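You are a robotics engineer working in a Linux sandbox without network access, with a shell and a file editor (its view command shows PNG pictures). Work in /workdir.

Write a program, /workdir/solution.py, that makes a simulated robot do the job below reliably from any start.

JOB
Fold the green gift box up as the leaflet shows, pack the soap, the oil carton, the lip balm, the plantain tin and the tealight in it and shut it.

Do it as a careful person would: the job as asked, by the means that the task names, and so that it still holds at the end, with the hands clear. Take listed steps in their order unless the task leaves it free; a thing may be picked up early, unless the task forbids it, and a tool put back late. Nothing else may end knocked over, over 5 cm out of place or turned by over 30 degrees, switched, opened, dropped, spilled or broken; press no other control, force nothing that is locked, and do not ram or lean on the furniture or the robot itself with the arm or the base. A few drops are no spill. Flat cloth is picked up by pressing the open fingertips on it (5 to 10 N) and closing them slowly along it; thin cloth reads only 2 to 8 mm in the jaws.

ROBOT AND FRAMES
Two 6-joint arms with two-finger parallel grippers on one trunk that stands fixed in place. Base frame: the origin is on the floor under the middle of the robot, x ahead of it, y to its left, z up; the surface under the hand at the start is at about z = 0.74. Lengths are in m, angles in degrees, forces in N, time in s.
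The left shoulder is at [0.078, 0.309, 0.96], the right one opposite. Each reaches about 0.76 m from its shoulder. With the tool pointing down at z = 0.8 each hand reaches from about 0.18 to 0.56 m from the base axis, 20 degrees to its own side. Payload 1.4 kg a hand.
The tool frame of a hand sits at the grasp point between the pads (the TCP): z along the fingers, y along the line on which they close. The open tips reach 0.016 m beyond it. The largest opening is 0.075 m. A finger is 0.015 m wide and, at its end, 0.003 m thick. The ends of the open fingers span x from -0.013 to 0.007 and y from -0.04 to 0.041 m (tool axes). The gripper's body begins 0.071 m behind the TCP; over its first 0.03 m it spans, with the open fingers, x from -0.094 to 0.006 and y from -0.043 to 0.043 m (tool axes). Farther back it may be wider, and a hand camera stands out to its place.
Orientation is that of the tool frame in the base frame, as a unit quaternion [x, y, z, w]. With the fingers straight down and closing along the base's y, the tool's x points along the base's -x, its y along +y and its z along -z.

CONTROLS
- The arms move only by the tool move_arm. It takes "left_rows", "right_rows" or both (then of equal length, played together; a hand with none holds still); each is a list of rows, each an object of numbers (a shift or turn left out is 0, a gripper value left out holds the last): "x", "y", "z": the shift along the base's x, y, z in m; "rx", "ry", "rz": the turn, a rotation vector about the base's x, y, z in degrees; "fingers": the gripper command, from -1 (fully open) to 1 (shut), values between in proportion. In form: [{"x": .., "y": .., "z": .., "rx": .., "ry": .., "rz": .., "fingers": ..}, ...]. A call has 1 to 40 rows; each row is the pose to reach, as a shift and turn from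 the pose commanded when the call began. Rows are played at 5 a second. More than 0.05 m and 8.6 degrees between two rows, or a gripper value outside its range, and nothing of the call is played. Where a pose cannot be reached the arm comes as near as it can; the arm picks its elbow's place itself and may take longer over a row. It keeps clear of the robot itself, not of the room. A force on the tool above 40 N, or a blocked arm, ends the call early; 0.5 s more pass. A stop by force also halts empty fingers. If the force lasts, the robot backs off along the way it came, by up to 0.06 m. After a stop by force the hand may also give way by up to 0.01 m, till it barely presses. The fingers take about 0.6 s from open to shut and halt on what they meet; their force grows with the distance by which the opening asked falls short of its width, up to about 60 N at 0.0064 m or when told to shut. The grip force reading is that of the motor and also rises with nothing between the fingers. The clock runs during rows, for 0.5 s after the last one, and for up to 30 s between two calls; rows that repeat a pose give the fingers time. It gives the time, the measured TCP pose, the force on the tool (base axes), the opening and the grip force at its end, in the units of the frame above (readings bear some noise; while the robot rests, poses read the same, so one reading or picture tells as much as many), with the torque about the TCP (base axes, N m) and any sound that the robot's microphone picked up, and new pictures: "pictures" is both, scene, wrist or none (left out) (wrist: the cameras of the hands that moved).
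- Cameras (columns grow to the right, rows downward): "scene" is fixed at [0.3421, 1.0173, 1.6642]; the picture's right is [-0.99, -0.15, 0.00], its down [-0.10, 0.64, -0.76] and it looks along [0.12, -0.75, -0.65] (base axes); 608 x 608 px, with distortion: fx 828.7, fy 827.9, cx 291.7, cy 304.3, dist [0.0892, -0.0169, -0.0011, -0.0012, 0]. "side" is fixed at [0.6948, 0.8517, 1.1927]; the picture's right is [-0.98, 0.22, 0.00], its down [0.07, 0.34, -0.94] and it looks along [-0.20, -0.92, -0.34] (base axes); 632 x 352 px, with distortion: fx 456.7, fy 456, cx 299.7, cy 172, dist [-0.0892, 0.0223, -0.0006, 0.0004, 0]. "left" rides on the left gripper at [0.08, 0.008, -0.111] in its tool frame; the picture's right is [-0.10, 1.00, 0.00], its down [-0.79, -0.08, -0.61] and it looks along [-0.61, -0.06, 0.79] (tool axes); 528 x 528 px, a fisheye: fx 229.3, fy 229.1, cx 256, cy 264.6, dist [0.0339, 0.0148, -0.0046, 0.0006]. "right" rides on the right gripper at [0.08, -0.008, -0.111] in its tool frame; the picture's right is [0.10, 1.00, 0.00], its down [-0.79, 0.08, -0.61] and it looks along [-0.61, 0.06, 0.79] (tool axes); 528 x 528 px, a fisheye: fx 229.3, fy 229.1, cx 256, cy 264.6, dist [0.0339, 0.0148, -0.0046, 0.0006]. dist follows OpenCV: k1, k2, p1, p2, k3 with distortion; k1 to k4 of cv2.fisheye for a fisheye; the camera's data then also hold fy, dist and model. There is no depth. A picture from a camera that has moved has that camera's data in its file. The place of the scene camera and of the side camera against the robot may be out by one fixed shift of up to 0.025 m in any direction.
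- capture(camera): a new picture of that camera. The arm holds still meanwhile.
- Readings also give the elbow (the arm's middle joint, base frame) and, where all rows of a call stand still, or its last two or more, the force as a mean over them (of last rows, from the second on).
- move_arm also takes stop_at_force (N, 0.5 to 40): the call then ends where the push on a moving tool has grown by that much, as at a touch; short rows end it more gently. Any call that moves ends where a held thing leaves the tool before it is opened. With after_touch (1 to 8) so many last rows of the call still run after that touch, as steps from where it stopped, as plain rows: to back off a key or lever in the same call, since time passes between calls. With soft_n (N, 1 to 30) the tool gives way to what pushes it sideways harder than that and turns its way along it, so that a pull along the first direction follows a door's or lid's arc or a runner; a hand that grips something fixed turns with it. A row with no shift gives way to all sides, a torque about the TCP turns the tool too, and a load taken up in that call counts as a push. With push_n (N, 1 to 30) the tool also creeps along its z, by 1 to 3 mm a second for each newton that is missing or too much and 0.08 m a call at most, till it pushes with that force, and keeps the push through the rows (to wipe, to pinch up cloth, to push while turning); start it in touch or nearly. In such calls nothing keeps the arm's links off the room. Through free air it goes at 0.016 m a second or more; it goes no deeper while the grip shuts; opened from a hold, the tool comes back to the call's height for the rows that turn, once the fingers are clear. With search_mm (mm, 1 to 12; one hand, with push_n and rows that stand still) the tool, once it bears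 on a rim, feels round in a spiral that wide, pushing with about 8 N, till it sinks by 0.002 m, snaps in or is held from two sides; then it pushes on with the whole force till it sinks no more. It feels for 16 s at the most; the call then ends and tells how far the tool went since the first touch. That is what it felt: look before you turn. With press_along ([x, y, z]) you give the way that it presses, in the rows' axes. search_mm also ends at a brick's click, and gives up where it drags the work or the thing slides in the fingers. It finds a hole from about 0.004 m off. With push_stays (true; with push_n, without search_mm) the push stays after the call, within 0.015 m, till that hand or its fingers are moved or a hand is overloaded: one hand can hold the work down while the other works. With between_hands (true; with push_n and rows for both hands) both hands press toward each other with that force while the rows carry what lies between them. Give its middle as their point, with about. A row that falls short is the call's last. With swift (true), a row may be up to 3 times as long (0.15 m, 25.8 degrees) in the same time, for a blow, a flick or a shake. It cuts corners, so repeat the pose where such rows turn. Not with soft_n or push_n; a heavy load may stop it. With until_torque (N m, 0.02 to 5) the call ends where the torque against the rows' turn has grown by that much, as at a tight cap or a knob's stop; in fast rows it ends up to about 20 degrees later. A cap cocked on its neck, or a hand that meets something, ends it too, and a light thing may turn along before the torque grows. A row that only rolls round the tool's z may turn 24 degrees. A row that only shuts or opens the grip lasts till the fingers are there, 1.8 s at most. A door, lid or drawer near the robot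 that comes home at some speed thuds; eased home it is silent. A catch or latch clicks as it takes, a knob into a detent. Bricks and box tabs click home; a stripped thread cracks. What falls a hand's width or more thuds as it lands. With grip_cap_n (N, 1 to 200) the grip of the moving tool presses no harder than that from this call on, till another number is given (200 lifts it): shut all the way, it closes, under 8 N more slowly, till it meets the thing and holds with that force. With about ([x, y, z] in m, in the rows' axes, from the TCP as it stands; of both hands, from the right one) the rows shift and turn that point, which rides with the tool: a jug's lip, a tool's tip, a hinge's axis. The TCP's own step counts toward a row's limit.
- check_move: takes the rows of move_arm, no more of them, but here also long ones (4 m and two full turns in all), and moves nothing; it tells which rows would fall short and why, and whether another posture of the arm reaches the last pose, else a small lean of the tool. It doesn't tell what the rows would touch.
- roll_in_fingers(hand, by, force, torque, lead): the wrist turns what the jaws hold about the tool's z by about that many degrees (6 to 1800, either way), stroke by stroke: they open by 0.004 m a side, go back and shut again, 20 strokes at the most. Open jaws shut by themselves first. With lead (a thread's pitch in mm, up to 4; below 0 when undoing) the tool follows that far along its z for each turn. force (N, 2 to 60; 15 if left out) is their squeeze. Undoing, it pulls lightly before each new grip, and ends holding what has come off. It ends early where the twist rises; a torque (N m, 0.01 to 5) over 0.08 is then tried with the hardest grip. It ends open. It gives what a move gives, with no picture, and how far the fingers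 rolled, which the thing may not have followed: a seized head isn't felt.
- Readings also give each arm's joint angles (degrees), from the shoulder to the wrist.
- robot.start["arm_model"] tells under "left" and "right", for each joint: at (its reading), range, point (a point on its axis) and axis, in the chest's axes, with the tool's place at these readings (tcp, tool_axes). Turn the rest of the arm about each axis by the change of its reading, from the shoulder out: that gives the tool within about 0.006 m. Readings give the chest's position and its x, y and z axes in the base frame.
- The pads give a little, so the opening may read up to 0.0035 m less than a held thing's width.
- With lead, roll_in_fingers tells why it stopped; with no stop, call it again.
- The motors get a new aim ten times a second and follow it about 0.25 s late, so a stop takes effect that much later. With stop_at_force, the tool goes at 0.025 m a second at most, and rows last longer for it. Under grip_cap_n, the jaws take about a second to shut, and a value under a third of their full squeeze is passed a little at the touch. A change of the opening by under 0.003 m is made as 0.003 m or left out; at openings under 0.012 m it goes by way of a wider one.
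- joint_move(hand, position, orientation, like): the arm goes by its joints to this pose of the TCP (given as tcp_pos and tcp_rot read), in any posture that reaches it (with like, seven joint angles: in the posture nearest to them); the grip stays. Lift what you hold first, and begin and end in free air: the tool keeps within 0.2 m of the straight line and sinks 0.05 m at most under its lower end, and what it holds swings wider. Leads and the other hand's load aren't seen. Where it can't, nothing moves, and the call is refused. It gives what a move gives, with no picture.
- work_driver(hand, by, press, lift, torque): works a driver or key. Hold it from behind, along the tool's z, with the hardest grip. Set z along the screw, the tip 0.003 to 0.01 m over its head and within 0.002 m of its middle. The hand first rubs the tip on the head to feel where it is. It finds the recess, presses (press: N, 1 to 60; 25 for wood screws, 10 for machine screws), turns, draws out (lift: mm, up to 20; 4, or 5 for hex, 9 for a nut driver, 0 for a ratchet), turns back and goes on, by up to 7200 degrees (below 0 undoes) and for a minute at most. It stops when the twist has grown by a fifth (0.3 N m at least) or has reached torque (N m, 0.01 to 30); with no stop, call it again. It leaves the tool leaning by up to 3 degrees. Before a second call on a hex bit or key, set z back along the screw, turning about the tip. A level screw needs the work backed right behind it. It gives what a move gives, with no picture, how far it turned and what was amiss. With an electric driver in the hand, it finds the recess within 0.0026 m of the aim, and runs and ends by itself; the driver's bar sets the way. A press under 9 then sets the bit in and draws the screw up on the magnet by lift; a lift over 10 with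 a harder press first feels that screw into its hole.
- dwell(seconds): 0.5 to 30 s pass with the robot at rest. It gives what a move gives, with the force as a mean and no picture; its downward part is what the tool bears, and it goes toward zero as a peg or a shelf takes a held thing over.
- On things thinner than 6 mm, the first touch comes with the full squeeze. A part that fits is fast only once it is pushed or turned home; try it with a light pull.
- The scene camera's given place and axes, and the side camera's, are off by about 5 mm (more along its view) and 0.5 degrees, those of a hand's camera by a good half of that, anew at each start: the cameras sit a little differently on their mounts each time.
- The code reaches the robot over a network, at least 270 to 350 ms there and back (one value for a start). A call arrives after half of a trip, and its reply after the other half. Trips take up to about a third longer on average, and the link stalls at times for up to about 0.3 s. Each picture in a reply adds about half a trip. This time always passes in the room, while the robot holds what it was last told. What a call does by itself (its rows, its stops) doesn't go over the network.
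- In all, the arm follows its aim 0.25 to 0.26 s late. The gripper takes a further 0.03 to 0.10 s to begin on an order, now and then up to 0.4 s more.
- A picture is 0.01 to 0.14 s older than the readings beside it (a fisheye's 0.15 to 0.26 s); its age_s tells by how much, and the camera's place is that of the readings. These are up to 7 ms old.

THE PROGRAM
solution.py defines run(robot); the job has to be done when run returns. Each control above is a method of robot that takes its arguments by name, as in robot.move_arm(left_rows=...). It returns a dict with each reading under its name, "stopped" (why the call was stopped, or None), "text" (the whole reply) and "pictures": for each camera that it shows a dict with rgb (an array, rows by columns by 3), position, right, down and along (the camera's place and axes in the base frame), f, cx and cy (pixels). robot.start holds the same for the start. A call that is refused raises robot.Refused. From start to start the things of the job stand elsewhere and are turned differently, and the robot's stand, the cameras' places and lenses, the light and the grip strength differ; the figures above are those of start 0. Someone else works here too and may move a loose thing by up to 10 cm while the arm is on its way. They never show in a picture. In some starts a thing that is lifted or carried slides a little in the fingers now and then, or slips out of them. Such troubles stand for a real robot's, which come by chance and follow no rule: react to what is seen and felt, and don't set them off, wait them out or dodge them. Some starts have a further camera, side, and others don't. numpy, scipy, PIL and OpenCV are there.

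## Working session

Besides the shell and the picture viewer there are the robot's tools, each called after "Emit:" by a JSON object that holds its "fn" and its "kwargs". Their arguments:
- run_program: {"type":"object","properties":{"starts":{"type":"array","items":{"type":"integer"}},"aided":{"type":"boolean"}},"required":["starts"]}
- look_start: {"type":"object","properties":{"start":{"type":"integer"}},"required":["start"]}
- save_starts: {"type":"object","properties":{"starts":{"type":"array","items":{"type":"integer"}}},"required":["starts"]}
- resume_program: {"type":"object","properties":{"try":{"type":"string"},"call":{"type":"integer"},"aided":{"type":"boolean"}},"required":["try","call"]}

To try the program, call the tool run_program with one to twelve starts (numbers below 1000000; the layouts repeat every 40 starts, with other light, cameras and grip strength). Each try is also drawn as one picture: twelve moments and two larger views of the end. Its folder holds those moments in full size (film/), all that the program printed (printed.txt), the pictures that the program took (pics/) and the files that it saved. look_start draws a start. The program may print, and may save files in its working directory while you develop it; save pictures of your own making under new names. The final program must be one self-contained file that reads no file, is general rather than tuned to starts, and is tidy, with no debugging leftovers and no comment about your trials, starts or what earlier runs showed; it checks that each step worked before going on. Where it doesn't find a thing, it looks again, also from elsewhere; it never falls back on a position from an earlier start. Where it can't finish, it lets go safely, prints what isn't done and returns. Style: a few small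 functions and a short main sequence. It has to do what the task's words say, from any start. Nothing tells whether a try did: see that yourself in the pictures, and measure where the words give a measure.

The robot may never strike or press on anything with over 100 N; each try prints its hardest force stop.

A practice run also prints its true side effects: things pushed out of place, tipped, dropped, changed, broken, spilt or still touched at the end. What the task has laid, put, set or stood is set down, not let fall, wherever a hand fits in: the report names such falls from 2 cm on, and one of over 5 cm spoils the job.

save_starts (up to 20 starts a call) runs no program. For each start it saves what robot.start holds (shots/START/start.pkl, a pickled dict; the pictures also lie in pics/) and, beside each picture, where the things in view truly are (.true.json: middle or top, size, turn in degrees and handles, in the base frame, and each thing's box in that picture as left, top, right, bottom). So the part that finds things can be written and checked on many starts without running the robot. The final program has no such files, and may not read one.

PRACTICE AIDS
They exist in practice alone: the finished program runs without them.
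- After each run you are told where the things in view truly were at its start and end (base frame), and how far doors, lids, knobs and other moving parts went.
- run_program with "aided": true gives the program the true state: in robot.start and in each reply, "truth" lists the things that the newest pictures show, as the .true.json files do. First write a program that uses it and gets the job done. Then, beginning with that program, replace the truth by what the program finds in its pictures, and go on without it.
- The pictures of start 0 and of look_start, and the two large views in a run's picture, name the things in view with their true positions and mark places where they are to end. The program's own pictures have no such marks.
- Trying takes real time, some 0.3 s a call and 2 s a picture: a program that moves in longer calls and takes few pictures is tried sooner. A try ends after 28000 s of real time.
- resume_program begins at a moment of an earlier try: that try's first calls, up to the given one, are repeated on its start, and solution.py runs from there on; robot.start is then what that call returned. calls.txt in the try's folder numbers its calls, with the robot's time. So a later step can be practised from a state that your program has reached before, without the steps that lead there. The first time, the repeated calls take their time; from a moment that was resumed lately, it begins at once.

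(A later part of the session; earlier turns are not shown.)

```bash
cd /workdir && cat steps.py
```

```text
from work import *
import json
def resync(b,h):
    b.cmd[h]=read(b.r,h); b.load[h]=np.zeros(6); b.ff[h]=np.zeros(6); b.w[h]=.075
    for k in range(3):
        try: b.note(b.robot.move_arm(**{h+'_rows':[dict(z=z,fingers=-1) for z in (.01,.025,.045,.06)]},pictures='none',grip_cap_n=200))
        except b.robot.Refused as e: say('refused',str(e)[:80])
        if b.r[h+'_tcp_pos'][2]>.82: break
    T=pose([0,0,.005])@read(b.r,h)
    b.note(b.robot.joint_move(hand=h,position=T[:3,3].tolist(),orientation=Rot.from_matrix(T[:3,:3]).as_quat().tolist())); b.cmd[h]=T; b.goal[h]=b.now(h)
def grip(B,mid,head,cs,beta):
    out=Rz(head)@[1,0,0]
    def A(x,z,phi,w,side,Ni=0,No=0,H=0,ask=None):
        R=frame(head,cs,beta,phi); tp=lambda g:R.T@(Rz(head)@Ry(-phi)@[g*w/2,0,0])+[-0.002,0,TIP]
        p=(B@[*(np.array([*mid,z])+out*x),1])[:3]; Rw=B[:3,:3]@R; T=pose(p-Rw@tp(side),Rw)
        return T,w if ask is None else ask,Way(T,w,Ni,tp(-1))[2]+Way(T,w,B[:3,:3]@(-H*out-[0,0,No]),tp(1))[2]
    return A
def first_lift(b,h,A,L,d=.006,N=17,No=13,lean=45):
    w=L+d; p0=-np.degrees(CARD/w); x=L-.003; xa=x-w
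    b.run(h,A(L+.006,.02,-9,w,1),A(L+.006,.008,-9,w,1),step=.012,hold=0,grip_cap_n=200); b.settle(h,1)
    b.run(h,A(L+.006,.004,-9,w,1),A(L+.006,0,-9,w,1),A(L+.006,0,-9,w,1,0,3),*[A(y,0,-9,w,1,0,3,2) for y in (L+.003,L,x)],A(x,0,-6,w,1,0,3),A(x,0,p0,w,1,0,3),A(x,0,p0,w,1,N*.55,No),hold=0); b.w[h]=0
    b.run(h,A(xa,CARD,p0,w,-1,N*.55,No,ask=0),hold=1,grip_cap_n=8)
    b.run(h,A(xa,CARD,p0,w,-1,N,0,ask=0),*[A(xa,CARD,p,w-.002,-1,N,ask=0) for p in np.linspace(p0,lean,8)[1:]],turn=8,hold=1)
    tell(b,h,' lift w%.1f g%.1f'%(b.r[h+'_width']*1e3,b.r[h+'_gripper_force'])); b.w[h]=b.r[h+'_width']
    return xa
def squash(b,h,A,L,th,top,N=18,lean=45):
    s=L*sind(th); d=min(.068-L*cosd(th),.9*L); w0=min(.075,d+L*cosd(th)+.012); a=lambda phi,w,n=N,z=CARD:A(-d,z,phi,w,-1,n)
    b.run(h,a(0,w0,0,s+.015),a(0,w0,0,.011),step=.012,hold=0,grip_cap_n=200); b.settle(h,1)
    ways=[a(0,w0,0,.007),a(0,w0,0),a(0,w0,2),a(0,w0)]
    for phi in np.linspace(0,lean,8):
        rho=np.degrees(np.arcsin(min((s+d*sind(phi))/L,1))); ways.append(a(phi,d*cosd(phi)+L*cosd(rho)-.002))
    w1=d*cosd(lean)+L*cosd(rho)-.002; w2,t=gap_at(d,L,lean,top)
    b.run(h,*ways,*[a(lean,w) for w in np.linspace(w1,w2,7)[1:]],turn=8,hold=2,grip_cap_n=10)
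    tell(b,h,' squash d%.0f to%d w%.1f/%.1f g%.1f'%(d*1e3,t,b.r[h+'_width']*1e3,w2*1e3,b.r[h+'_gripper_force']))
    return -d
def crease(b,name,rest=85,top=165,lean=45):
    _,head,L,_=CREASES[name]; _,h,mid,cs,beta,r=best_stroke(b.B,b.ang,name,lean); say('plan',name,h,mid,cs,beta,round(r))
    if r<3: return
    if b.goal[OTHER[h]][2,3]<.93: park(b,OTHER[h])
    travel(b,h,anchor(b.B,mid,head,cs,beta)(.025,0,.075,z=.05),hold=2,pic='wrist')
    for k in range(8):
        see(b,h); th=b.ang[name]+(b.ang['inner'] if name=='top' else 0); tell(b,h,' rest')
        if th>=rest: return
        A=grip(b.B.copy(),mid,head,cs,beta)
        try:
            xa=first_lift(b,h,A,L) if th<9 else squash(b,h,A,L,th,top)
            b.run(h,A(xa,CARD,lean,.075,-1,12),A(xa,CARD,lean-8,.075,-1,4),A(xa,.008,20,.075,-1),A(xa,.02,10,.075,-1),A(-.03,L+.015,0,.075,-1),turn=8,hold=2,pic='wrist',grip_cap_n=200)
        except Exception as e:
            say('fail',str(e)[:60],str(b.r['stopped'])[:60]); resync(b,h); travel(b,h,A(-.03,L+.015,0,.075,-1),hold=2,pic='wrist')
def best_stroke(B,ang,name,lean=45):
    mid,head,L,span=CREASES[name]; best=(-999,); O=standing(B,ang,[name,'fear'+name[-1],'bear'+name[-1]] if 'side' in name else [name,'inner'])
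    for h,cs,beta,o in itertools.product(HANDS,(1,-1),range(-40,41,10),(-span,-span/2,0,span/2,span) if span>.03 else (-span,0,span)):
        if beta*cs>-25:
            m=np.array(mid)+(Rz(head)@[0,o,0])[:2]; A=grip(B,m,head,cs,beta)
            r,S=sweep(h,[A(L+.006,0,-9,L+.006,1),A(L+.006,.02,-9,L+.006,1),A(-.025,.06,0,.075,-1),A(-.006,CARD,lean,.075,-1),A(-.04,CARD,lean,.015,-1)])
            if r>0: r=min(r,apart(S,O)+15)
            s=min(r,30)-abs(beta)*.2-abs(o)*60
            if s>best[0]: best=(s,h,m,cs,beta,r)
    return best
def finger(B,head,cs,beta):
    """ways with the inner (side -1) or outer (+1) fingertip at a point of the box, the tool leaning inward by phi"""
    def A(p,phi,w,side=-1,F=(0,0,0)):
        R=frame(head,cs,beta,phi); tip=R.T@(Rz(head)@Ry(-phi)@[side*w/2,0,0])+[-0.002,0,TIP]
        return tip_way((B@[*p,1])[:3],B[:3,:3]@R,w,B[:3,:3]@F,tip)
    return A
def holds(h,B,spots,O):
    out=[]
    for s,tilt,turn,roll in itertools.product(spots,(0,15,30,42),(-35,0,35),(-60,0,60)):
        p=(B@[*s,CARD,1])[:3]; R=toward(h,p,tilt,turn,roll); m,S=sweep(h,[tip_way(p,R,0)])
        if m>5: out.append((min(m,apart(S,O)+15),S,(s,R),abs(tilt-15)*.05+abs(roll)*.02+abs(turn)*.02+max(0,.3-np.linalg.norm((p-SH[h])[:2]))*200))
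    return out
def pair(B,works,spots,O,enough=25):
    best=(-999,); H={}; W=[]
    for h,ways,cost,label in works:
        m,S=sweep(h,ways)
        if m>0: W.append((min(m,enough)-cost,m,S,h,cost,label))
    for top,m,S,h,cost,label in sorted(W,key=lambda x:-x[0]):
        if top<=best[0]: break
        if h not in H: H[h]=holds(OTHER[h],B,spots,O)
        for mh,Sh,hold,ch in H[h]:
            if min(m,mh,enough)-cost-ch<=best[0]: continue
            g=apart(S,Sh)-22; s=min(m,mh,g,enough)-cost-ch
            if s>best[0]: best=(s,h,label,hold,(round(m),round(mh),round(g)))
    return best
def ear_ways(B,name,cs,beta,phi,z=.025,r=.03):
    g,s=(1 if name[-1]=='+' else -1),(1 if name[0]=='f' else -1); A=finger(B,90-90*g,cs,beta)
    at=lambda x,y,z,w:A((g*(.1015+x),s*(.0632+y),z),phi,w)
    ways=[at(.024,r,.07,0),at(.024,r,z,0),at(.008,r,z,0)]
    for e in (20,40,60,80,100,120,135):
        x=-r*sind(e)+.005*cosd(e); ways.append(at(x,r*cosd(e)+.005*sind(e),z,max(0,.016-x)))
    return ways+[at(-.014,-.026,z,.016)]*2,[at(-.03,-.026,z+.005,.045),at(-.035,-.026,.075,.05)]
def ear(b,name):
    s=1 if name[0]=='f' else -1
    works=[(h,[W[k] for k in (0,1,6,10)],abs(beta)*.15+abs(phi)*.5,(cs,beta,phi)) for h,cs,beta,phi in itertools.product(HANDS,(1,-1),range(-40,41,10),(-10,0,10,20)) if beta*cs>-25 for W in [ear_ways(b.B,name,cs,beta,phi)[0]]]
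    _,h,label,spot,m=pair(b.B,works,[(u,-s*v) for u in (-.05,0,.05) for v in (.045,.09)],standing(b.B,b.ang)); say('plan',name,h,label,spot[0],m); o=OTHER[h]
    hold(b,o,spot,14,safe=.08)
    travel(b,h,ear_ways(b.B,name,*label)[0][0],.075,hold=2,pic='wrist'); see(b,h); W,up=ear_ways(b.B.copy(),name,*label)
    b.run(h,*W[1:],step=.01,hold=8,grip_cap_n=20); tell(b,h,name); b.run(h,*up,step=.012,hold=0,grip_cap_n=200); tell(b,h,' rest')
    park(b,h,.08); release(b,o,.08); park(b,o,.08)
def roll_ways(B,cs,beta,u=0):
    A=finger(B,90,cs,beta); at=lambda v,z,phi,w=0,F=(0,0,0):A((u,v/1e3,z/1e3),phi,w/1e3,-1,F)
    return ([at(182,70,-30),at(182,12,-35),at(180,4,-35)],[at(168,4,-35),at(162,10,-35),at(150,25,-35),at(130,48,-32),at(105,68,-25),at(80,78,-15),at(60,80,-8,20)],
            [at(42,72,0,40),at(33,53,0,45)],[at(35,40,0,36),at(43,28,0,27)],[at(52,21,0,18),at(58,19,0,8),at(59,19,0,0)],[at(48,22,0,30),at(48,75,0,30)])
def front(b):
    works=[(h,[W[0][0],W[0][2],W[1][3],W[1][-1],W[2][-1],W[4][-1]],abs(beta)*.2+abs(u)*100,(cs,beta,u)) for h,cs,beta,u in itertools.product(HANDS,(1,-1),range(-40,41,10),(-.03,0,.03)) if beta*cs>-25 for W in [roll_ways(b.B,cs,beta,u)]]
    _,h,label,spot,m=pair(b.B,works,[(u,v) for u in (-.04,0,.04) for v in (-.05,-.09)],standing(b.B,b.ang)); say('plan front',h,label,spot[0],m); o=OTHER[h]
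    hold(b,o,spot,18,safe=.08)
    travel(b,h,roll_ways(b.B,*label)[0][0],.07,hold=2,pic='wrist'); see(b,h); W=roll_ways(b.B.copy(),*label)
    b.run(h,*W[0][1:],step=.012,hold=0); b.settle(h,1)
    for w in W[1:]: b.run(h,*w,step=.012,hold=2,grip_cap_n=30,pic='scene'); tell(b,h,'roll w%.1f g%.1f'%(b.r[h+'_width']*1e3,b.r[h+'_gripper_force']))
    park(b,h,.08); release(b,o,.08); park(b,o,.08)
def pinch(B,panel,point,head,cs):
    """ways that keep the fingertips at a point of a panel; the tool points along head in the flat blank, turned by tau"""
    def A(ang,w,tau=0,back=0,ask=None):
        R=Rz(head+tau)@np.array([[0,0,1],[-cs,0,0],[0,-cs,0]])
        T=B@panel_poses(ang)[panel]@pose(np.array([*point,CARD/2])-R@[-0.002,0,TIP+back],R)
        return T,w,np.zeros(6)
    return A
def ear_ways(B,name,cs,ta,tb,e0=0):
    g,s=(1 if name[-1]=='+' else -1),(1 if name[0]=='f' else -1); A=pinch(B,name,(g*.131,s*.095),90+90*g,cs)
    at=lambda e,w=0,back=0,th=86:A({name:e,'side'+name[-1]:th},w,ta*cosd(e)+tb*sind(e),back)
    return [at(e0,.035,.045),at(e0,.035),at(e0,.01),at(e0)],[at(e,th=np.interp(e,[20,90],[84,88])) for e in np.linspace(e0,158,14)],[at(150,.012),at(150,.012,.05)]
def ear_plan(B,ang,name):
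    s=1 if name[0]=='f' else -1; works=[]
    for h,cs,ta,tb in itertools.product(HANDS,(1,-1),(-30,-15,0,15,30),(-30,-15,0,15,30)):
        W=ear_ways(B,name,cs,ta,tb); works.append((h,[W[0][0],*W[1][::3],W[1][-1],W[2][-1]],np.hypot(ta,tb)*.2,(cs,ta,tb)))
    return pair(B,works,[(u,-s*v) for u in (-.05,0,.05) for v in (.045,.09)],standing(B,ang))
def ear(b,name):
    _,h,label,spot,m=ear_plan(b.B,b.ang,name); say('plan',name,h,label,spot[0],m); o=OTHER[h]
    hold(b,o,spot,14,safe=.08)
    travel(b,h,ear_ways(b.B,name,*label)[0][0],.075,hold=2,pic='wrist'); see(b,h); grab,turn,up=ear_ways(b.B.copy(),name,*label,b.ang[name])
    b.run(h,*grab[1:],step=.012,hold=2,grip_cap_n=15); tell(b,h,name+' w%.1f'%(b.r[h+'_width']*1e3))
    b.run(h,*turn[:5],turn=8,hold=0); tell(b,h,' turn')
    b.run(h,*turn[5:],turn=8,hold=7); tell(b,h,' turn'); b.run(h,*up,step=.012,hold=0,grip_cap_n=200); tell(b,h,' rest')
    park(b,h,.08); release(b,o,.08); park(b,o,.08)
def raise_ways(B,cs,tau,u):
    A=pinch(B,'inner',(u,.152),-90,cs); at=lambda f,i,w=0,back=0:A({'front':f,'inner':i},w,tau,back)
    return [at(0,45,.05,.07),at(0,45,.05),at(0,45,.015),at(0,45)],[at(f,i) for f,i in ((0,45),(15,38),(30,32),(45,28),(60,25),(75,23),(92,20))],[at(80,20,.02),at(70,20,.05),at(70,20,.05,.04)]
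def roll_ways(B,cs,beta,u=0):
    A=finger(B,90,cs,beta); at=lambda v,z,phi,w=0,F=(0,0,0):A((u,v/1e3,z/1e3),phi,w/1e3,-1,F)
    return ([at(150,110,-30),at(140,48,-35)],[at(125,55,-35),at(105,68,-28),at(80,78,-18),at(60,80,-8,20)],
            [at(42,72,0,40),at(33,53,0,45)],[at(35,40,0,36),at(43,28,0,27)],[at(52,21,0,18),at(58,19,0,8),at(59,19,0,0)],[at(48,22,0,30),at(48,75,0,30)])
def front_plans(B,ang):
    works=[(h,[W[0][0],W[0][1],W[1][3],W[1][-1],W[2][-1]],abs(tau)*.2+abs(u)*100,(cs,tau,u)) for h,cs,tau,u in itertools.product(HANDS,(1,-1),range(-40,41,10),(-.04,0,.04)) for W in [raise_ways(B,cs,tau,u)]]
    spots=[(u,v) for u in (-.05,0,.05) for v in (-.03,-.05,-.1,-.14)]; one=pair(B,works,spots,standing(B,ang))
    works=[(h,[*W[0],W[1][1],W[1][-1],W[2][-1],W[4][-1]],abs(beta)*.2+abs(u)*100,(cs,beta,u)) for h,cs,beta,u in itertools.product(HANDS,(1,-1),range(-40,41,10),(-.03,0,.03)) if beta*cs>-25 for W in [roll_ways(B,cs,beta,u)]]
    return one,pair(B,works,[(u,v) for u in (-.05,0,.05) for v in (-.05,-.1,-.14)],standing(B,ang))
def front_up(b):
    _,h,label,spot,m=front_plans(b.B,b.ang)[0]; say('plan front',h,label,spot[0],m); o=OTHER[h]
    hold(b,o,spot,16,safe=.08)
    travel(b,h,raise_ways(b.B,*label)[0][0],.06,hold=2,pic='wrist'); see(b,h); grab,turn,up=raise_ways(b.B.copy(),*label)
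    b.run(h,*grab[1:],step=.012,hold=2,grip_cap_n=15); tell(b,h,'pinch w%.1f'%(b.r[h+'_width']*1e3))
    b.run(h,*turn[:4],step=.012,hold=0); tell(b,h,' turn')
    b.run(h,*turn[4:],step=.012,hold=7,pic='scene'); tell(b,h,' turn'); b.run(h,*up,step=.012,hold=0,grip_cap_n=200); tell(b,h,' rest')
    park(b,h,.12); release(b,o,.08); park(b,o,.08)
def front_roll(b):
    _,h,label,spot,m=front_plans(b.B,b.ang)[1]; say('plan roll',h,label,spot[0],m); o=OTHER[h]
    hold(b,o,spot,18,safe=.08)
    travel(b,h,roll_ways(b.B,*label)[0][0],.11,hold=2,pic='wrist'); see(b,h); W=roll_ways(b.B.copy(),*label)
    b.run(h,*W[0][1:],step=.012,hold=0)
    for w in W[1:]: b.run(h,*w,step=.012,hold=2,grip_cap_n=30,pic='scene'); tell(b,h,'roll w%.1f g%.1f'%(b.r[h+'_width']*1e3,b.r[h+'_gripper_force']))
    park(b,h,.08); release(b,o,.08); park(b,o,.08)
def ear_ways(B,name,cs,ta,tb,e0=0,top=105):
    g,s=(1 if name[-1]=='+' else -1),(1 if name[0]=='f' else -1); A=pinch(B,name,(g*.131,s*.095),90+90*g,cs)
    at=lambda e,w=0,back=0,th=86:A({name:e,'side'+name[-1]:th},w,ta*cosd(e)+tb*sind(e),back)
    return [at(e0,.035,.045),at(e0,.035),at(e0,.01),at(e0)],[at(e,th=np.interp(e,[20,90],[84,88])) for e in np.linspace(e0,top,10)],[at(top-15,.016),at(top-20,.016,.04)]
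def nip_ways(B,name,cs,beta,phi,z=.03,r=.034):
    g,s=(1 if name[-1]=='+' else -1),(1 if name[0]=='f' else -1); A=finger(B,90-90*g,cs,beta)
    at=lambda x,y,z,w:A((g*(.1015+x),s*(.0632+y),z),phi,w)
    ways=[at(-.03,.045,.075,.05),at(-.03,.045,z,.05)]+[at(-r*sind(e),r*cosd(e),z,.016+r*sind(e)) for e in (60,80,100,115)]
    return ways+[at(-.024,-.022,z,.03),at(-.014,-.026,z,.016),at(-.012,-.026,z,.014)],[at(-.03,-.026,z+.005,.045),at(-.035,-.026,.075,.05)]
def ear_plan(B,ang,name):
    s=1 if name[0]=='f' else -1; works=[]; O=standing(B,ang); spots=[(u,-s*v) for u in (-.05,0,.05) for v in (.045,.09)]
    for h in HANDS:
        nips=[(min(sweep(h,[W[k] for k in (0,1,4,8)])[0],25)-abs(beta)*.15-abs(phi)*.5,(cs,beta,phi),[W[k] for k in (0,8)]) for cs,beta,phi in itertools.product((1,-1),range(-40,41,10),(-10,0,10,20)) if beta*cs>-25 for W in [nip_ways(B,name,cs,beta,phi)[0]]]
        m,nip,N=max(nips,key=lambda x:x[0])
        for cs,ta,tb in itertools.product((1,-1),(-30,-15,0,15,30),(-30,-15,0,15,30)):
            W=ear_ways(B,name,cs,ta,tb); works.append((h,[W[0][0],*W[1][::3],W[2][-1],*N],np.hypot(ta,tb)*.2+(25-m)*.5,((cs,ta,tb),nip)))
    return pair(B,works,spots,O)
def ear(b,name):
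    _,h,(label,nip),spot,m=ear_plan(b.B,b.ang,name); say('plan',name,h,label,nip,spot[0],m); o=OTHER[h]
    hold(b,o,spot,14,safe=.08)
    travel(b,h,ear_ways(b.B,name,*label)[0][0],.075,hold=2,pic='wrist'); see(b,h); grab,turn,up=ear_ways(b.B.copy(),name,*label,b.ang[name])
    b.run(h,*grab[1:],step=.012,hold=2,grip_cap_n=15); tell(b,h,name+' w%.1f'%(b.r[h+'_width']*1e3))
    b.run(h,*turn[:4],turn=8,hold=0); tell(b,h,' turn')
    b.run(h,*turn[4:],turn=8,hold=2); tell(b,h,' turn'); b.run(h,*up,step=.012,hold=0,grip_cap_n=200); tell(b,h,' rest')
    travel(b,h,nip_ways(b.B,name,*nip)[0][0],.07,hold=2,pic='wrist'); see(b,h); W,up=nip_ways(b.B.copy(),name,*nip)
    b.run(h,*W[1:5],step=.01,hold=0,grip_cap_n=20); tell(b,h,' push')
    b.run(h,*W[5:],step=.01,hold=8); tell(b,h,' nip'); b.run(h,*up,step=.012,hold=0,grip_cap_n=200); tell(b,h,' rest')
    park(b,h,.08); release(b,o,.08); park(b,o,.08)
def shift(b,goal,name='side-'):
    g=1 if name[-1]=='+' else -1
    def ways(B,cs,beta):
        A=finger(B,90-90*g,cs,beta); th=b.ang[name]
        return lambda z,w:A((g*(.1015+z/np.tan(np.radians(th))),0,z),0,w,0)
    _,h,cs,beta=max((min(25,sweep(h,[ways(B,cs,beta)(z,.03) for B in (b.B,goal) for z in (.025,.08)])[0])-abs(beta)*.2,h,cs,beta) for h in HANDS for cs in (1,-1) for beta in range(-20,21,10))
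< truncated lines 197-360 >
...008),scoop(.188,.002),scoop(.186,.001,3),scoop(.16,.001,3),at(5,37,W),at(7,35,.012),at(7,35)],[at(f,t,0,.002) for f,t in ((15,30),(30,25),(45,20),(60,18),(80,15))],[at(60,15),at(45,15),at(45,15,.01),at(45,15,.04),at(45,15,.04,.04)]
def front_up(b):
    _,h,label,spot,m=front_plans(b.B,b.ang)[0]; say('plan front',h,label,spot[0],m); o=OTHER[h]
    hold(b,o,spot,16,safe=.08)
    travel(b,h,raise_ways(b.B,*label)[0][0],.06,hold=2,pic='wrist'); see(b,h); grab,turn,up=raise_ways(b.B.copy(),*label)
    b.run(h,*grab[1:5],step=.01,hold=0)
    b.run(h,*grab[5:],step=.012,hold=2,grip_cap_n=15); tell(b,h,'pinch w%.1f'%(b.r[h+'_width']*1e3))
    b.run(h,*turn,step=.012,hold=7); tell(b,h,' turn'); b.run(h,*up,step=.012,hold=0,grip_cap_n=200); tell(b,h,' rest')
    park(b,h,.12); release(b,o,.08); park(b,o,.08)
def roll_way(B,cs,beta,u=0):
    A=finger(B,90,cs,beta)
    def at(a,N,r=33,back=0,vo=69,f=90,up=0):
        t=a/2+f-90; a=a+f-90; n=np.array([cosd(a),sind(a)]); p=np.array([66.5+49*cosd(f)-6.9*sind(t),1.4+49*sind(f)+6.9*cosd(t)+up])+r*np.array([-sind(a),cosd(a)])+(1.4+back)*n
        w=max(vo-p[0],0) if a>80 else np.interp(a,[45,80],[0,45])
        F=-N*n if a<120 else np.array([0,-N*n[1]])
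        return A((u,p[0]/1e3,p[1]/1e3),np.interp(a,[0,50],[-25,0]),w/1e3,-1,(0,*F))
    return at
def press_plan(B,h,S,us):
    best=[]
    for u,tilt,turn,roll in itertools.product(us,(15,30,45),(-60,-30,0,30,60),(-90,-60,-30,0,30,60,90)):
        p=(B@[u,.061,.056,1])[:3]; R=toward(h,p,tilt,turn,roll); m,Sh=sweep(h,[tip_way(p,R,0),tip_way(p+[0,0,.03],R,0)])
        if m>0: best.append((min(m,apart(S,Sh)-22,25)-tilt*.1-abs(u)*20,u,tilt,turn,roll))
    return max(best)
def squash(b,h,A,L,th,top,N=19,lean=45,cap=10):
    s=L*sind(th); d=min(.069-L*cosd(th),.9*L); w0=min(.075,d+L*cosd(th)+.012); a=lambda phi,w,n=N,z=CARD:A(-d,z,phi,w,-1,n)
    b.run(h,a(0,w0,0,s+.015),a(0,w0,0,.011),step=.012,hold=0,grip_cap_n=200); b.settle(h,1)
    ways=[a(0,w0,0,.007),a(0,w0,0),a(0,w0,2),a(0,w0)]
    for phi in np.linspace(0,lean,8):
        rho=np.degrees(np.arcsin(min((s+d*sind(phi))/L,1))); ways.append(a(phi,d*cosd(phi)+L*cosd(rho)-.003))
    w1=d*cosd(lean)+L*cosd(rho)-.003; w2,t=gap_at(d,L,lean,top)
    b.run(h,*ways[:5],turn=8,hold=2,grip_cap_n=cap); tell(b,h,' grip w%.1f g%.1f'%(b.r[h+'_width']*1e3,b.r[h+'_gripper_force']))
    b.run(h,*ways[5:9],turn=8,hold=1); tell(b,h,' half w%.1f g%.1f'%(b.r[h+'_width']*1e3,b.r[h+'_gripper_force']))
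    b.run(h,*ways[9:],turn=8,hold=1); tell(b,h,' lean w%.1f g%.1f'%(b.r[h+'_width']*1e3,b.r[h+'_gripper_force']))
    b.run(h,*[a(lean,w) for w in np.linspace(w1,w2,7)[1:]],turn=8,hold=2)
    tell(b,h,' squash d%.0f to%d w%.1f/%.1f g%.1f'%(d*1e3,t,b.r[h+'_width']*1e3,w2*1e3,b.r[h+'_gripper_force']))
    return [a(lean,.075,12),a(lean-8,.075,4),a(20,.075,0,.008),a(10,.075,0,.02)]
def raise_ways(B,cs,tau,u,t0=90,lean=15):
    A=pinch(B,'inner',(u,.15),-90,cs); at=lambda f,t,w=0,back=0:A({'front':f,'top':t},w,tau,back); t1=20+lean
    return [at(0,t0,.04,.04),at(0,t0,.04),at(0,t0,.012),at(0,t0)],[at(70*s,t0+(t1-t0)*s,0,.002) for s in np.linspace(0,1,8)],[at(50,55),at(35,70),at(35,70,.02),at(35,70,.05),at(35,70,.05,.04)]
def roll_way(B,cs,beta,u=0):
    A=finger(B,90,cs,beta)
    def two(P,Q,F=(0,0)):
        d=np.subtract(P,Q); return A((u,P[0]/1e3,P[1]/1e3),-np.degrees(np.arctan2(d[1],-d[0])),np.hypot(*d)/1e3,-1,(0,*F))
    def push(f,w=74,up=0,out=0):
        Q=np.array([66.5+38*cosd(f)+1.5+out,1.4+38*sind(f)+up]); return two(Q+w*np.array([-cosd(27),sind(27)]),Q)
    def at(a,N,r=32,back=0,vo=68):
        n=np.array([cosd(a),sind(a)]); P=np.array([59.6,50.4])+r*np.array([-sind(a),cosd(a)])+(1.4+back)*n
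        return two(P,(vo,min(39,P[1])),(0,-N*n[1]))
    return push,at
def roll_keys(B,*label):
    push,at=roll_way(B,*label); return [push(35,up=70,out=15),push(35,out=10),push(90),at(90,0),at(120,0),at(180,0)]
def front_plans(B,ang):
    works=[(h,[W[0][0],W[0][1],W[1][3],W[1][-1],W[2][-1]],abs(tau)*.2+abs(u)*100+(15-lean)*.3,(cs,tau,u,ang['top']+ang['inner'],lean)) for h,cs,tau,u,lean in itertools.product(HANDS,(1,-1),range(-40,41,10),(-.04,0,.04),(0,15)) for W in [raise_ways(B,cs,tau,u,90,lean)]]
    spots=[(u,v) for u in (-.05,0,.05) for v in (-.03,-.055)]; one=pair(B,works,spots,standing(B,ang))
    works=[(h,roll_keys(B,cs,beta,u),abs(beta)*.2+abs(u)*100,(cs,beta,u)) for h,cs,beta,u in itertools.product(HANDS,(1,-1),range(-40,41,10),(-.03,0,.03)) if beta*cs>-25]
    return one,pair(B,works,spots,standing(B,ang))
def front_up(b):
    _,h,label,spot,m=front_plans(b.B,b.ang)[0]; say('plan front',h,label,spot[0],m); o=OTHER[h]
    hold(b,o,spot,16,safe=.08)
    travel(b,h,raise_ways(b.B,*label)[0][0],.07,hold=2,pic='wrist'); see(b,h); grab,turn,up=raise_ways(b.B.copy(),*label)
    b.run(h,*grab[1:],step=.012,hold=2,grip_cap_n=15); tell(b,h,'pinch w%.1f'%(b.r[h+'_width']*1e3))
    b.run(h,*turn,step=.012,hold=7,pic='scene'); tell(b,h,' turn'); b.run(h,*up,step=.012,hold=0,grip_cap_n=200); tell(b,h,' rest')
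    park(b,h,.12); release(b,o,.08); park(b,o,.08)
def front_roll(b):
    _,h,label,spot,m=front_plans(b.B,b.ang)[1]; say('plan roll',h,label,spot[0],m); o=OTHER[h]
    hold(b,o,spot,18,safe=.08); f0=b.ang['front']
    travel(b,h,roll_keys(b.B,*label)[0],.09,hold=2,pic='wrist'); see(b,h); push,A=roll_way(b.B.copy(),*label)
    b.run(h,push(f0,out=14,up=20),push(f0,out=10),step=.012,hold=0)
    guide(b,h,[push(f0+8),push(55),push(70),push(80),push(90),A(75,0)]+[A(a,N) for a,N in ((90,2),(105,5),(120,7),(135,7),(150,6),(165,3),(180,0))],'a',grip_cap_n=25)
    b.run(h,A(180,0,vo=58.3),hold=3,grip_cap_n=40,pic='both'); tell(b,h,'sq g%.1f'%b.r[h+'_gripper_force'])
    b.run(h,A(180,0,back=10,vo=78),hold=2,grip_cap_n=200); tell(b,h,'open'); release(b,h,.08)
    park(b,h,.1); release(b,o,.08); park(b,o,.08); b.cap('scene'); tell(b,h,'end')
def roll_way(B,cs,beta,u=0):
    A=finger(B,90,cs,beta)
    def at(t,i,Fn=0,Ft=0,r=16,back=0,vo=None,f=90,up=0,phi=None):
        a=t+i+f-90; t+=f-90; n=np.array([cosd(a),sind(a)]); d=np.array([-sind(a),cosd(a)])
        p=np.array([66.5+49*cosd(f)-6.9*sind(t),1.4+49*sind(f)+6.9*cosd(t)+up])+r*d+(1.4+back)*n
        phi=np.interp(a,[0,60,120,170],[-25,-20,-15,0]) if phi is None else phi
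        w=(vo-p[0])/cosd(phi) if vo else 22
        F=-Fn*n+Ft*d; F[0]=0 if Fn>5 else min(F[0],0)
        return A((u,p[0]/1e3,p[1]/1e3),phi,w/1e3,-1,(0,*F))
    return at
def front_roll(b,h='left',label=(-1,0,0)):
    o=OTHER[h]; A=roll_way(b.B,*label); works=[(h,[A(15,25),A(30,55),A(90,90)],0,0)]
    _,_,_,spot,m=pair(b.B,works,[(u,v) for u in (-.05,0,.05) for v in (-.04,-.055)],standing(b.B,b.ang)); say(spot[0],m)
    hold(b,o,spot,18,safe=.08); f,t,i=(b.ang[k] for k in ('front','top','inner'))
    travel(b,h,A(t,i,back=25,f=f,up=35),.11,hold=2,pic='wrist'); see(b,h); A=roll_way(b.B.copy(),*label)
    b.run(h,A(t,i,back=10,f=f),step=.01,hold=0); b.settle(h,1)
    guide(b,h,[A(t,i,0,f=f),A(t+2,i+2,1,f=70),A(t+5,i+8,3,f=83,vo=80),A(25,45,8,f=85,vo=79),A(32,55,12,f=85,vo=78),A(45,58,13,1,f=86,vo=77),A(60,58,13,2,f=87,vo=74),A(75,58,13,3,f=88,vo=71),A(90,58,13,4,vo=68),A(90,74,13,4,vo=66),A(90,90,13,4,vo=66)],'a',most=.02,grip_cap_n=30)
    b.run(h,A(90,90,0,6,vo=60),hold=3,grip_cap_n=40,pic='both'); tell(b,h,'sq w%.1f g%.1f'%(b.r[h+'_width']*1e3,b.r[h+'_gripper_force']))
    b.run(h,A(90,90,back=10,vo=78),hold=2,grip_cap_n=200); tell(b,h,'open'); release(b,h,.08)
    park(b,h,.1); release(b,o,.08); park(b,o,.08); b.cap('scene'); tell(b,h,'end')
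def roll_way(B,cs,beta,u=0,r=25,zq=25):
    A=finger(B,90,cs,beta)
    def push(f,s=30,out=0,up=0,w=74,lean=40,F=0):
        return A((u,(66.5+s*cosd(f)+1.4*sind(f)+out)/1e3,(1.4+s*sind(f)-1.4*cosd(f)+up)/1e3),-lean,w/1e3,1,(0,-F*sind(f),F*cosd(f)*.5))
    def at(a,Fv=0,Fz=0,less=0,back=0):
        t=np.interp(a,[0,105,165,180],[0,98,98,92]); Q=np.array([67.9+back,zq])
        d=np.array([66.5-6.9*sind(t)-r*sind(a)+(1.4+back)*cosd(a),50.4+6.9*cosd(t)+r*cosd(a)+(1.4+back)*sind(a)])-Q
        return A((u,*Q/1e3),-np.degrees(np.arctan2(d[1],-d[0])),(np.hypot(*d)-less)/1e3,1,(0,-Fv,-Fz))
    return push,at
def front_roll(b,h='left',label=(-1,0,0)):
    o=OTHER[h]; push,A=roll_way(b.B,*label); works=[(h,[push(45,out=15),push(90),A(95),A(180)],0,0)]
    _,_,_,spot,m=pair(b.B,works,[(u,v) for u in (-.05,0,.05) for v in (-.04,-.055)],standing(b.B,b.ang)); say(spot[0],m)
    hold(b,o,spot,18,safe=.08); f=b.ang['front']
    travel(b,h,push(f,out=30,up=30),.11,hold=2,pic='wrist'); see(b,h); push,A=roll_way(b.B.copy(),*label)
    b.run(h,push(f,out=22),step=.01,hold=0); b.settle(h,1)
    guide(b,h,[push(f,out=6),push(f+8,F=2),push(65,F=5),push(78,F=7),push(86,s=27,F=8),push(90,s=25,F=9),push(90,s=25,F=9,w=60),
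      A(90,7,2),A(97,4,6),A(106,2,10),A(118,2,11,1),A(130,3,9,1),A(142,4,7,1),A(154,4,5,1),A(166,4,4,1.5),A(180,3,3,2)],'a',most=.02,gain=.5,grip_cap_n=30)
    b.run(h,A(180,0,5,9),hold=3,grip_cap_n=40,pic='both'); tell(b,h,'sq w%.1f g%.1f'%(b.r[h+'_width']*1e3,b.r[h+'_gripper_force']))
    b.run(h,A(180,back=10),hold=2,grip_cap_n=200); tell(b,h,'open'); release(b,h,.08)
    park(b,h,.1); release(b,o,.08); park(b,o,.08); b.cap('scene'); tell(b,h,'end')
def snap(b,h='left',label=(-1,0,0),z=.014,cap=45):
    A=finger(b.B.copy(),90,*label[:2]); u=label[2]
    def at(lean,w,shut=False,back=0,N=0,up=0):
        T,w,L=A((u,.068+back,z+up),-lean,w,1,(0,0,-N)); return T,0 if shut else w,L
    def say_(tag): tell(b,h,tag+' w%.1f g%.1f'%(b.r[h+'_width']*1e3,b.r[h+'_gripper_force']))
    b.run(h,at(0,.034,back=.002),step=.01,hold=1,grip_cap_n=30); b.settle(h,2); say_('at')
    b.run(h,at(0,.024,True),hold=4,grip_cap_n=cap); say_('shut')
    for l,w in ((5,.022),(10,.019),(15,.016),(20,.013),(25,.012),(12,.011),(0,.01)):
        b.run(h,at(l,w,True,N=3),hold=1,turn=3,grip_cap_n=cap); say_('rock%d'%l)
    b.run(h,at(0,.01,True),hold=3,grip_cap_n=12,pic='both'); say_('light')
    b.run(h,at(0,.03,back=.01),hold=2,grip_cap_n=200); say_('open'); release(b,h,.08); say_('up')
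def on(ang,panel,u,v,z=CARD/2): return (panel_poses(ang)[panel]@[u,v,z,1])[:3]
def back_up(b,h='right',top=74):
    o=OTHER[h]
    def ways(B,phi=0):
        A=finger(B,0,1,0)
        def at(th,w=0,back=0):
            g=np.interp(th,[0,30,top],[0,0,13]); R=frame(0,1,-g,phi)
            p=on({'back':th,'wing-':90},'wing-',-.097-.02,-.2)-R[:,2]*back
            return tip_way((B@[*p,1])[:3],B[:3,:3]@R,w)
        return at
    at=ways(b.B); r=pair(b.B,[(h,[at(t) for t in (0,30,55,top)],0,0)],[(u,v) for u in (0,.05) for v in (0,.02)],standing(b.B,b.ang)); say(r[0],r[3:] and (r[3][0],r[4]))
    hold(b,o,r[3],18,safe=.08)
    travel(b,h,at(0,.035,.05),.075,hold=2,pic='wrist'); see(b,h); at=ways(b.B.copy())
    b.run(h,at(0,.035),at(0,.015),at(0),step=.012,hold=2,grip_cap_n=10); tell(b,h,'pinch w%.1f'%(b.r[h+'_width']*1e3))
    for part in ((10,20,30),(40,50,60),(70,top)): b.run(h,*map(at,part),step=.015,hold=2); tell(b,h,'lead')
    b.run(h,*map(at,(65,50,42)),at(42,.02),at(42,.03),at(42,.03,.06),step=.015,hold=1,grip_cap_n=200,pic='scene'); tell(b,h,'rest')
def shut(b,h='right'):
    o=OTHER[h]; B=b.B.copy()
    def at(th,lid=0,back=0,N=0,s=.105,lean=None):
        lean=np.interp(lid,[30,90],[45,25]) if lean is None else lean
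        return finger(B,-90,1,0)(on({'back':th,'lid':lid},'lid',0,-.1157-s,-back),-lean,0,1,(0,0,-N))
    say('room',sweep(h,[at(30,back=.03),at(90),at(90,45),at(90,90)])[0])
    th=b.ang['back']; T=at(th-6,back=.025,s=.14)
    travel(b,h,(pose([0,-.03,.02])@T[0],0,T[2]),.18,hold=1); b.run(h,T,at(th-6,back=.02),step=.015,hold=1); tell(b,h,'behind')
    for part in (((45,0),(60,0)),((75,0),(90,5)),((92,15),(92,30))): b.run(h,*[at(*p) for p in part],step=.015,hold=2,pic='scene'); tell(b,h,'push')
    release(b,o,.06); T=b.goal[o]; b.run(o,Way(pose([0,.06,0])@T,0),hold=0)
    def tuck(v,z): return finger(B,90,-1,0)((0,v,z),-40,0,-1)
    b.run(o,tuck(.095,.075),hold=0); b.settle(o,1)
    for part in (((91,45),(91,58)),((91,66),)): b.run(h,*[at(*p) for p in part],step=.01,hold=1); b.settle(h,1); tell(b,h,'down')
    b.run(o,tuck(.07,.072),tuck(.052,.072),step=.008,hold=1); b.settle(o,2); b.cap('scene'); tell(b,o,'tuck')
    for l in (72,78): b.run(h,at(91,l,N=2),step=.006,hold=1); b.settle(h,1); tell(b,h,'down')
    b.run(o,tuck(.09,.08),hold=0); park(b,o,.08)
    for l,N in ((84,3),(90,5),(90,12)): b.run(h,at(91,l,N=N),step=.006,hold=2); tell(b,h,'down')
    release(b,h,.08); park(b,h,.12); b.cap('scene'); tell(b,h,'end'); b.note(b.robot.dwell(seconds=10)); b.cap('scene'); tell(b,h,'end')
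def lid_way(B):
    def at(th,lid=0,back=0,N=0,s=.065,H=0):
        lean=np.interp(lid,[30,90],[48,25])
        return finger(B,-90,1,0)(on({'back':th,'lid':lid},'lid',0,-.1157-s,-back),-lean,0,1,(0,H,-N))
    return at
def shut(b,h='right'):
    o=OTHER[h]; at=lid_way(b.B.copy())
    b.run(h,at(85,10,s=.1),at(70,5,s=.1),at(50,5,s=.1,back=.015),at(45,5,s=.09,back=.03),step=.015,hold=1); tell(b,h,'rest')
    release(b,o,.08)
    def tuck(v,z,N=0): return finger(b.B,90,-1,0)((0,v,z),-42,0,-1,(0,0,-N))
    b.run(o,tuck(.063,.09),tuck(.063,.075),hold=2,pic='wrist'); see(b,o); b.run(o,tuck(.062,.06),step=.008,hold=0); b.settle(o,1)
    b.run(o,tuck(.062,.056),*[tuck(.062,.053,n) for n in (0,2,5,9,14)],hold=1); tell(b,o,'ridge'); at=lid_way(b.B.copy())
    for part in (((55,5),(70,10)),((85,15),(90,30,0,1)),((91,40,0,2),(91,50,0,3)),((91,56,0,3),(91,62,0,3.5))): b.run(h,*[at(*p,H=2) for p in part],step=.01,hold=2,pic='scene'); tell(b,h,'push')
    b.settle(h,1); tell(b,h,'set')
    b.run(o,tuck(.062,.053,5),tuck(.062,.053),tuck(.07,.058),tuck(.085,.068),tuck(.085,.078),step=.008,hold=1); tell(b,o,'off')
    b.run(o,tuck(.07,.078),tuck(.052,.076),step=.008,hold=1); b.settle(o,2); b.cap('scene'); tell(b,o,'tuck')
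    for l in (70,78): b.run(h,at(91,l,N=4),step=.006,hold=1); b.settle(h,1); tell(b,h,'down')
    b.run(o,tuck(.09,.08),hold=0); park(b,o,.08)
    for l,N in ((84,5),(90,7),(90,14)): b.run(h,at(91,l,N=N),step=.006,hold=2); tell(b,h,'down')
    release(b,h,.08); tell(b,h,'up'); park(b,h,.12); b.cap('scene'); tell(b,h,'end'); b.note(b.robot.dwell(seconds=10)); b.cap('scene'); tell(b,h,'end')
def shut(b,h='right'):
    o=OTHER[h]; at=lid_way(b.B.copy())
    def tuck(v,z,N=0): return finger(b.B,90,-1,0)((0,v,z),-42,0,-1,(0,-N,0))
    b.run(o,tuck(.046,.074,2),step=.008,hold=1); b.settle(o,2); tell(b,o,'tuck')
    for l in (72,78): b.run(h,at(91,l,N=5),step=.006,hold=2); tell(b,h,'down')
    b.run(o,tuck(.09,.08),hold=0); park(b,o,.08)
    for l,N in ((84,6),(90,8),(90,14)): b.run(h,at(91,l,N=N),step=.006,hold=2); tell(b,h,'down')
    b.cap('scene')
    b.run(h,at(90,90,N=5),at(90,90),at(90,85),at(90,75),at(90,60),hold=2); tell(b,h,'up'); park(b,h,.16); b.cap('scene'); tell(b,h,'end'); b.note(b.robot.dwell(seconds=10)); b.cap('scene'); tell(b,h,'end')
```

```bash
cd /workdir && sed -n 191,205p steps.py; sed -n 249,264p steps.py; sed -n 328,358p steps.py; cat brief.py
```

```text
def shift(b,goal,name='side-'):
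    g=1 if name[-1]=='+' else -1
    def ways(B,cs,beta):
        A=finger(B,90-90*g,cs,beta); th=b.ang[name]
        return lambda z,w:A((g*(.1015+z/np.tan(np.radians(th))),0,z),0,w,0)
    _,h,cs,beta=max((min(25,sweep(h,[ways(B,cs,beta)(z,.03) for B in (b.B,goal) for z in (.025,.08)])[0])-abs(beta)*.2,h,cs,beta) for h in HANDS for cs in (1,-1) for beta in range(-20,21,10))
    say('shift',h,cs,beta,round(_))
    travel(b,h,ways(b.B,cs,beta)(.075,.04),.075,hold=2,pic='wrist'); see(b,h); B=b.B.copy(); A=ways(B,cs,beta)
    b.run(h,A(.025,.04),A(.025,.012),A(.025,0),step=.012,hold=3,grip_cap_n=15); tell(b,h,'pinch w%.1f'%(b.r[h+'_width']*1e3))
    b.run(h,ways(goal,cs,beta)(.027,0),step=.008,turn=3,hold=1); b.settle(h,1); A=ways(goal,cs,beta)
    b.run(h,A(.026,.015),A(.026,.03),A(.075,.04),step=.012,hold=2,grip_cap_n=200,pic='wrist'); see(b,h); tell(b,h,'moved'); park(b,h,.08)
def ear_ways(B,name,cs,tau,e0,top=150,r=.036,z=.028):
    g,s=(1 if name[-1]=='+' else -1),(1 if name[0]=='f' else -1); A=pinch(B,name,(g*(.1015+z),s*(.0632+r)),90+90*g,cs)
    at=lambda e,w=0,back=0,th=84:A({name:e,'side'+name[-1]:th},w,tau,back)
    return [at(e0,.05,.045,80),at(e0,.05,0,80),at(e0,.02,0,80),at(e0,0,0,80)],[at(e) for e in np.linspace(e0,top,12)[1:]],[at(120),at(100,.004),at(90,.02),at(90,.02,.04)]
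def guide(b,h,ways,tag=None,gain=.7,most=.03,**kw):
    """goes through the ways one by one and makes up for the lag of the fingertips"""
    off=np.zeros(3)
    for k,(T,w,L) in enumerate(ways):
        b.run(h,(pose(off)@T,w,L),step=.01,hold=1,**kw); e=((T-b.now(h))@[0,0,TIP,1])[:3]
        off=off+gain*e; off*=min(1,most/np.linalg.norm(off))
        if tag: tell(b,h,'%s%d e%s o%s g%.0f'%(tag,k,e*1e3,off*1e3,b.r[h+'_gripper_force']))
    return off
CREASES['top']=((0,.1155),90,.054,.02)
def raise_ways(B,cs,tau,u,t0=85):
    A=pinch(B,'inner',(u,.152),-90,cs); at=lambda f,t,w=0,back=0:A({'front':f,'top':t},w,tau,back); t1=min(t0,20)
    return [at(0,t0,.05,.045),at(0,t0,.05),at(0,t0,.015),at(0,t0)],[at(78*s,t0+(t1-t0)*s,0,.002) for s in np.linspace(0,1,8)],[at(60,38),at(45,53),at(45,53,.02),at(45,53,.05),at(45,53,.05,.04)]
def roll_way(B,cs,beta,u=0):
    A=finger(B,90,cs,beta)
    def two(P,Q,F=(0,0)):
        d=np.subtract(P,Q); return A((u,P[0]/1e3,P[1]/1e3),-np.degrees(np.arctan2(d[1],-d[0])),np.hypot(*d)/1e3,-1,(0,*F))
def crease(b,name,rest=85,top=165,lean=45):
    _,head,L,_=CREASES[name]; _,h,mid,cs,beta,r=best_stroke(b.B,b.ang,name,lean); say('plan',name,h,mid,cs,beta,round(r))
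    if r<3: return
    if b.goal[OTHER[h]][2,3]<.93: park(b,OTHER[h])
    travel(b,h,anchor(b.B,mid,head,cs,beta)(.025,0,.075,z=.06),hold=2,pic='wrist')
    for k in range(8):
        see(b,h); th=b.ang[name]+(b.ang['inner'] if name=='top' else 0); tell(b,h,' rest')
        if th>=rest: return
        A=grip(b.B.copy(),mid,head,cs,beta)
        try:
            if th<9:
                xa=first_lift(b,h,A,L); up=[A(xa,CARD,lean,.075,-1,12),A(xa,CARD,lean-8,.075,-1,4),A(xa,.008,20,.075,-1),A(xa,.02,10,.075,-1)]
            else: up=squash(b,h,A,L,th,top)
            b.run(h,*up,A(-.03,L+.015,0,.075,-1),turn=8,hold=2,pic='wrist',grip_cap_n=200)
        except Exception as e:
            say('fail',str(e)[:60],str(b.r['stopped'])[:60]); resync(b,h); travel(b,h,A(-.03,L+.015,0,.075,-1),hold=2,pic='wrist')
def ear_ways(B,name,cs,tau,e0,now=0,side=84,top=150,r=.036,z=.028):
    g,s=(1 if name[-1]=='+' else -1),(1 if name[0]=='f' else -1); A=pinch(B,name,(g*(.1015+z),s*(.0632+r)),90+90*g,cs)
    at=lambda e,w=0,back=0,th=84:A({name:e,'side'+name[-1]:th},w,tau,back)
    off=at(now,th=side)[0][:3,3]-at(e0)[0][:3,3]; over=lambda w,back=0,k=1:Way(pose(k*off)@at(e0,w,back)[0],w)
    return [over(.055,.045),over(.055),over(.025,0,.6),at(e0)],[at(e) for e in np.linspace(e0,top,12)[1:]],[at(120),at(100,.004),at(90,.02),at(90,.02,.04)]
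def ear(b,name):
    _,h,label,spot,m=ear_plan(b.B,b.ang,name); say('plan',name,h,label,spot[0],m); o=OTHER[h]; label=(*label,b.ang[name],b.ang['side'+name[-1]])
    hold(b,o,spot,14,safe=.08)
    travel(b,h,ear_ways(b.B,name,*label)[0][0],.075,hold=2,pic='wrist'); see(b,h); grab,turn,up=ear_ways(b.B.copy(),name,*label)
    b.run(h,*grab[1:],step=.012,hold=2,grip_cap_n=15); tell(b,h,name+' w%.1f'%(b.r[h+'_width']*1e3))
    b.run(h,*turn,turn=8,hold=8); tell(b,h,' turn'); b.run(h,*up,step=.012,turn=8,hold=0,grip_cap_n=200); tell(b,h,' rest')
    park(b,h,.08); release(b,o,.08); park(b,o,.08)
def raise_ways(B,cs,tau,u,t0=0):
    A=pinch(B,'inner',(u,.152),-90,cs); at=lambda f,t,w=0,back=0:A({'front':f,'top':t*.6,'inner':t*.4},w,tau,back); W=.03
    T=at(0,42,W)[0]; low=min((T@[-.002,g*W/2,TIP,1] for g in (1,-1)),key=lambda p:p[2]); off=T[:3,3]-low[:3]
"""short form of the newest run's logs: only what changed"""
import sys,glob,re
import os; n=os.environ.get("N") or sorted(glob.glob("/workdir/runs/*"))[-1].split("/")[-1][:3]; drop=sys.argv[1] if len(sys.argv)>1 and sys.argv[1] else 'settle|look'
for d in sorted(glob.glob(f'/workdir/runs/{n}_*')):
    if len(sys.argv)>2 and not d.endswith('start'+sys.argv[2]): continue
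    print('==',d[14:]); old={}; box=''
    for l in open(d+'/log.txt'):
        if re.search(drop,l) or re.match(r'\s*(File|\^|~|y"|out=|s\.play|say\()',l): continue
        A=dict(re.findall(r'(\w+[+-]?)=(-?\d+)',l)); l=re.sub(r'\w+[+-]?=-?\d+','',l)
        if re.match(r'\d+ t',l):
            l=re.sub(r' F \[[^]]*\]','',l.rstrip()); m=re.search(r'\[[-\d.]+, [-\d.]+\] [-\d.]+ [-\d.]+',l)
            if m and m.group()==box: l=l.replace(box,'')
            elif m: box=m.group()
            l=re.sub(r'\[[-\d. ]+\]',lambda m:'('+' '.join('%.0f'%float(x) for x in m.group()[1:-1].split())+')',l)
            l+=' '+' '.join(f'{k}={A.get(k,0)}' for k in {**old,**A} if abs(int(A.get(k,0))-int(old.get(k,0)))>1); old={**{k:0 for k in old},**A}
        print(re.sub(r'\s+',' ',l).replace('[ ','[').replace(' ]',']')[:190])
```

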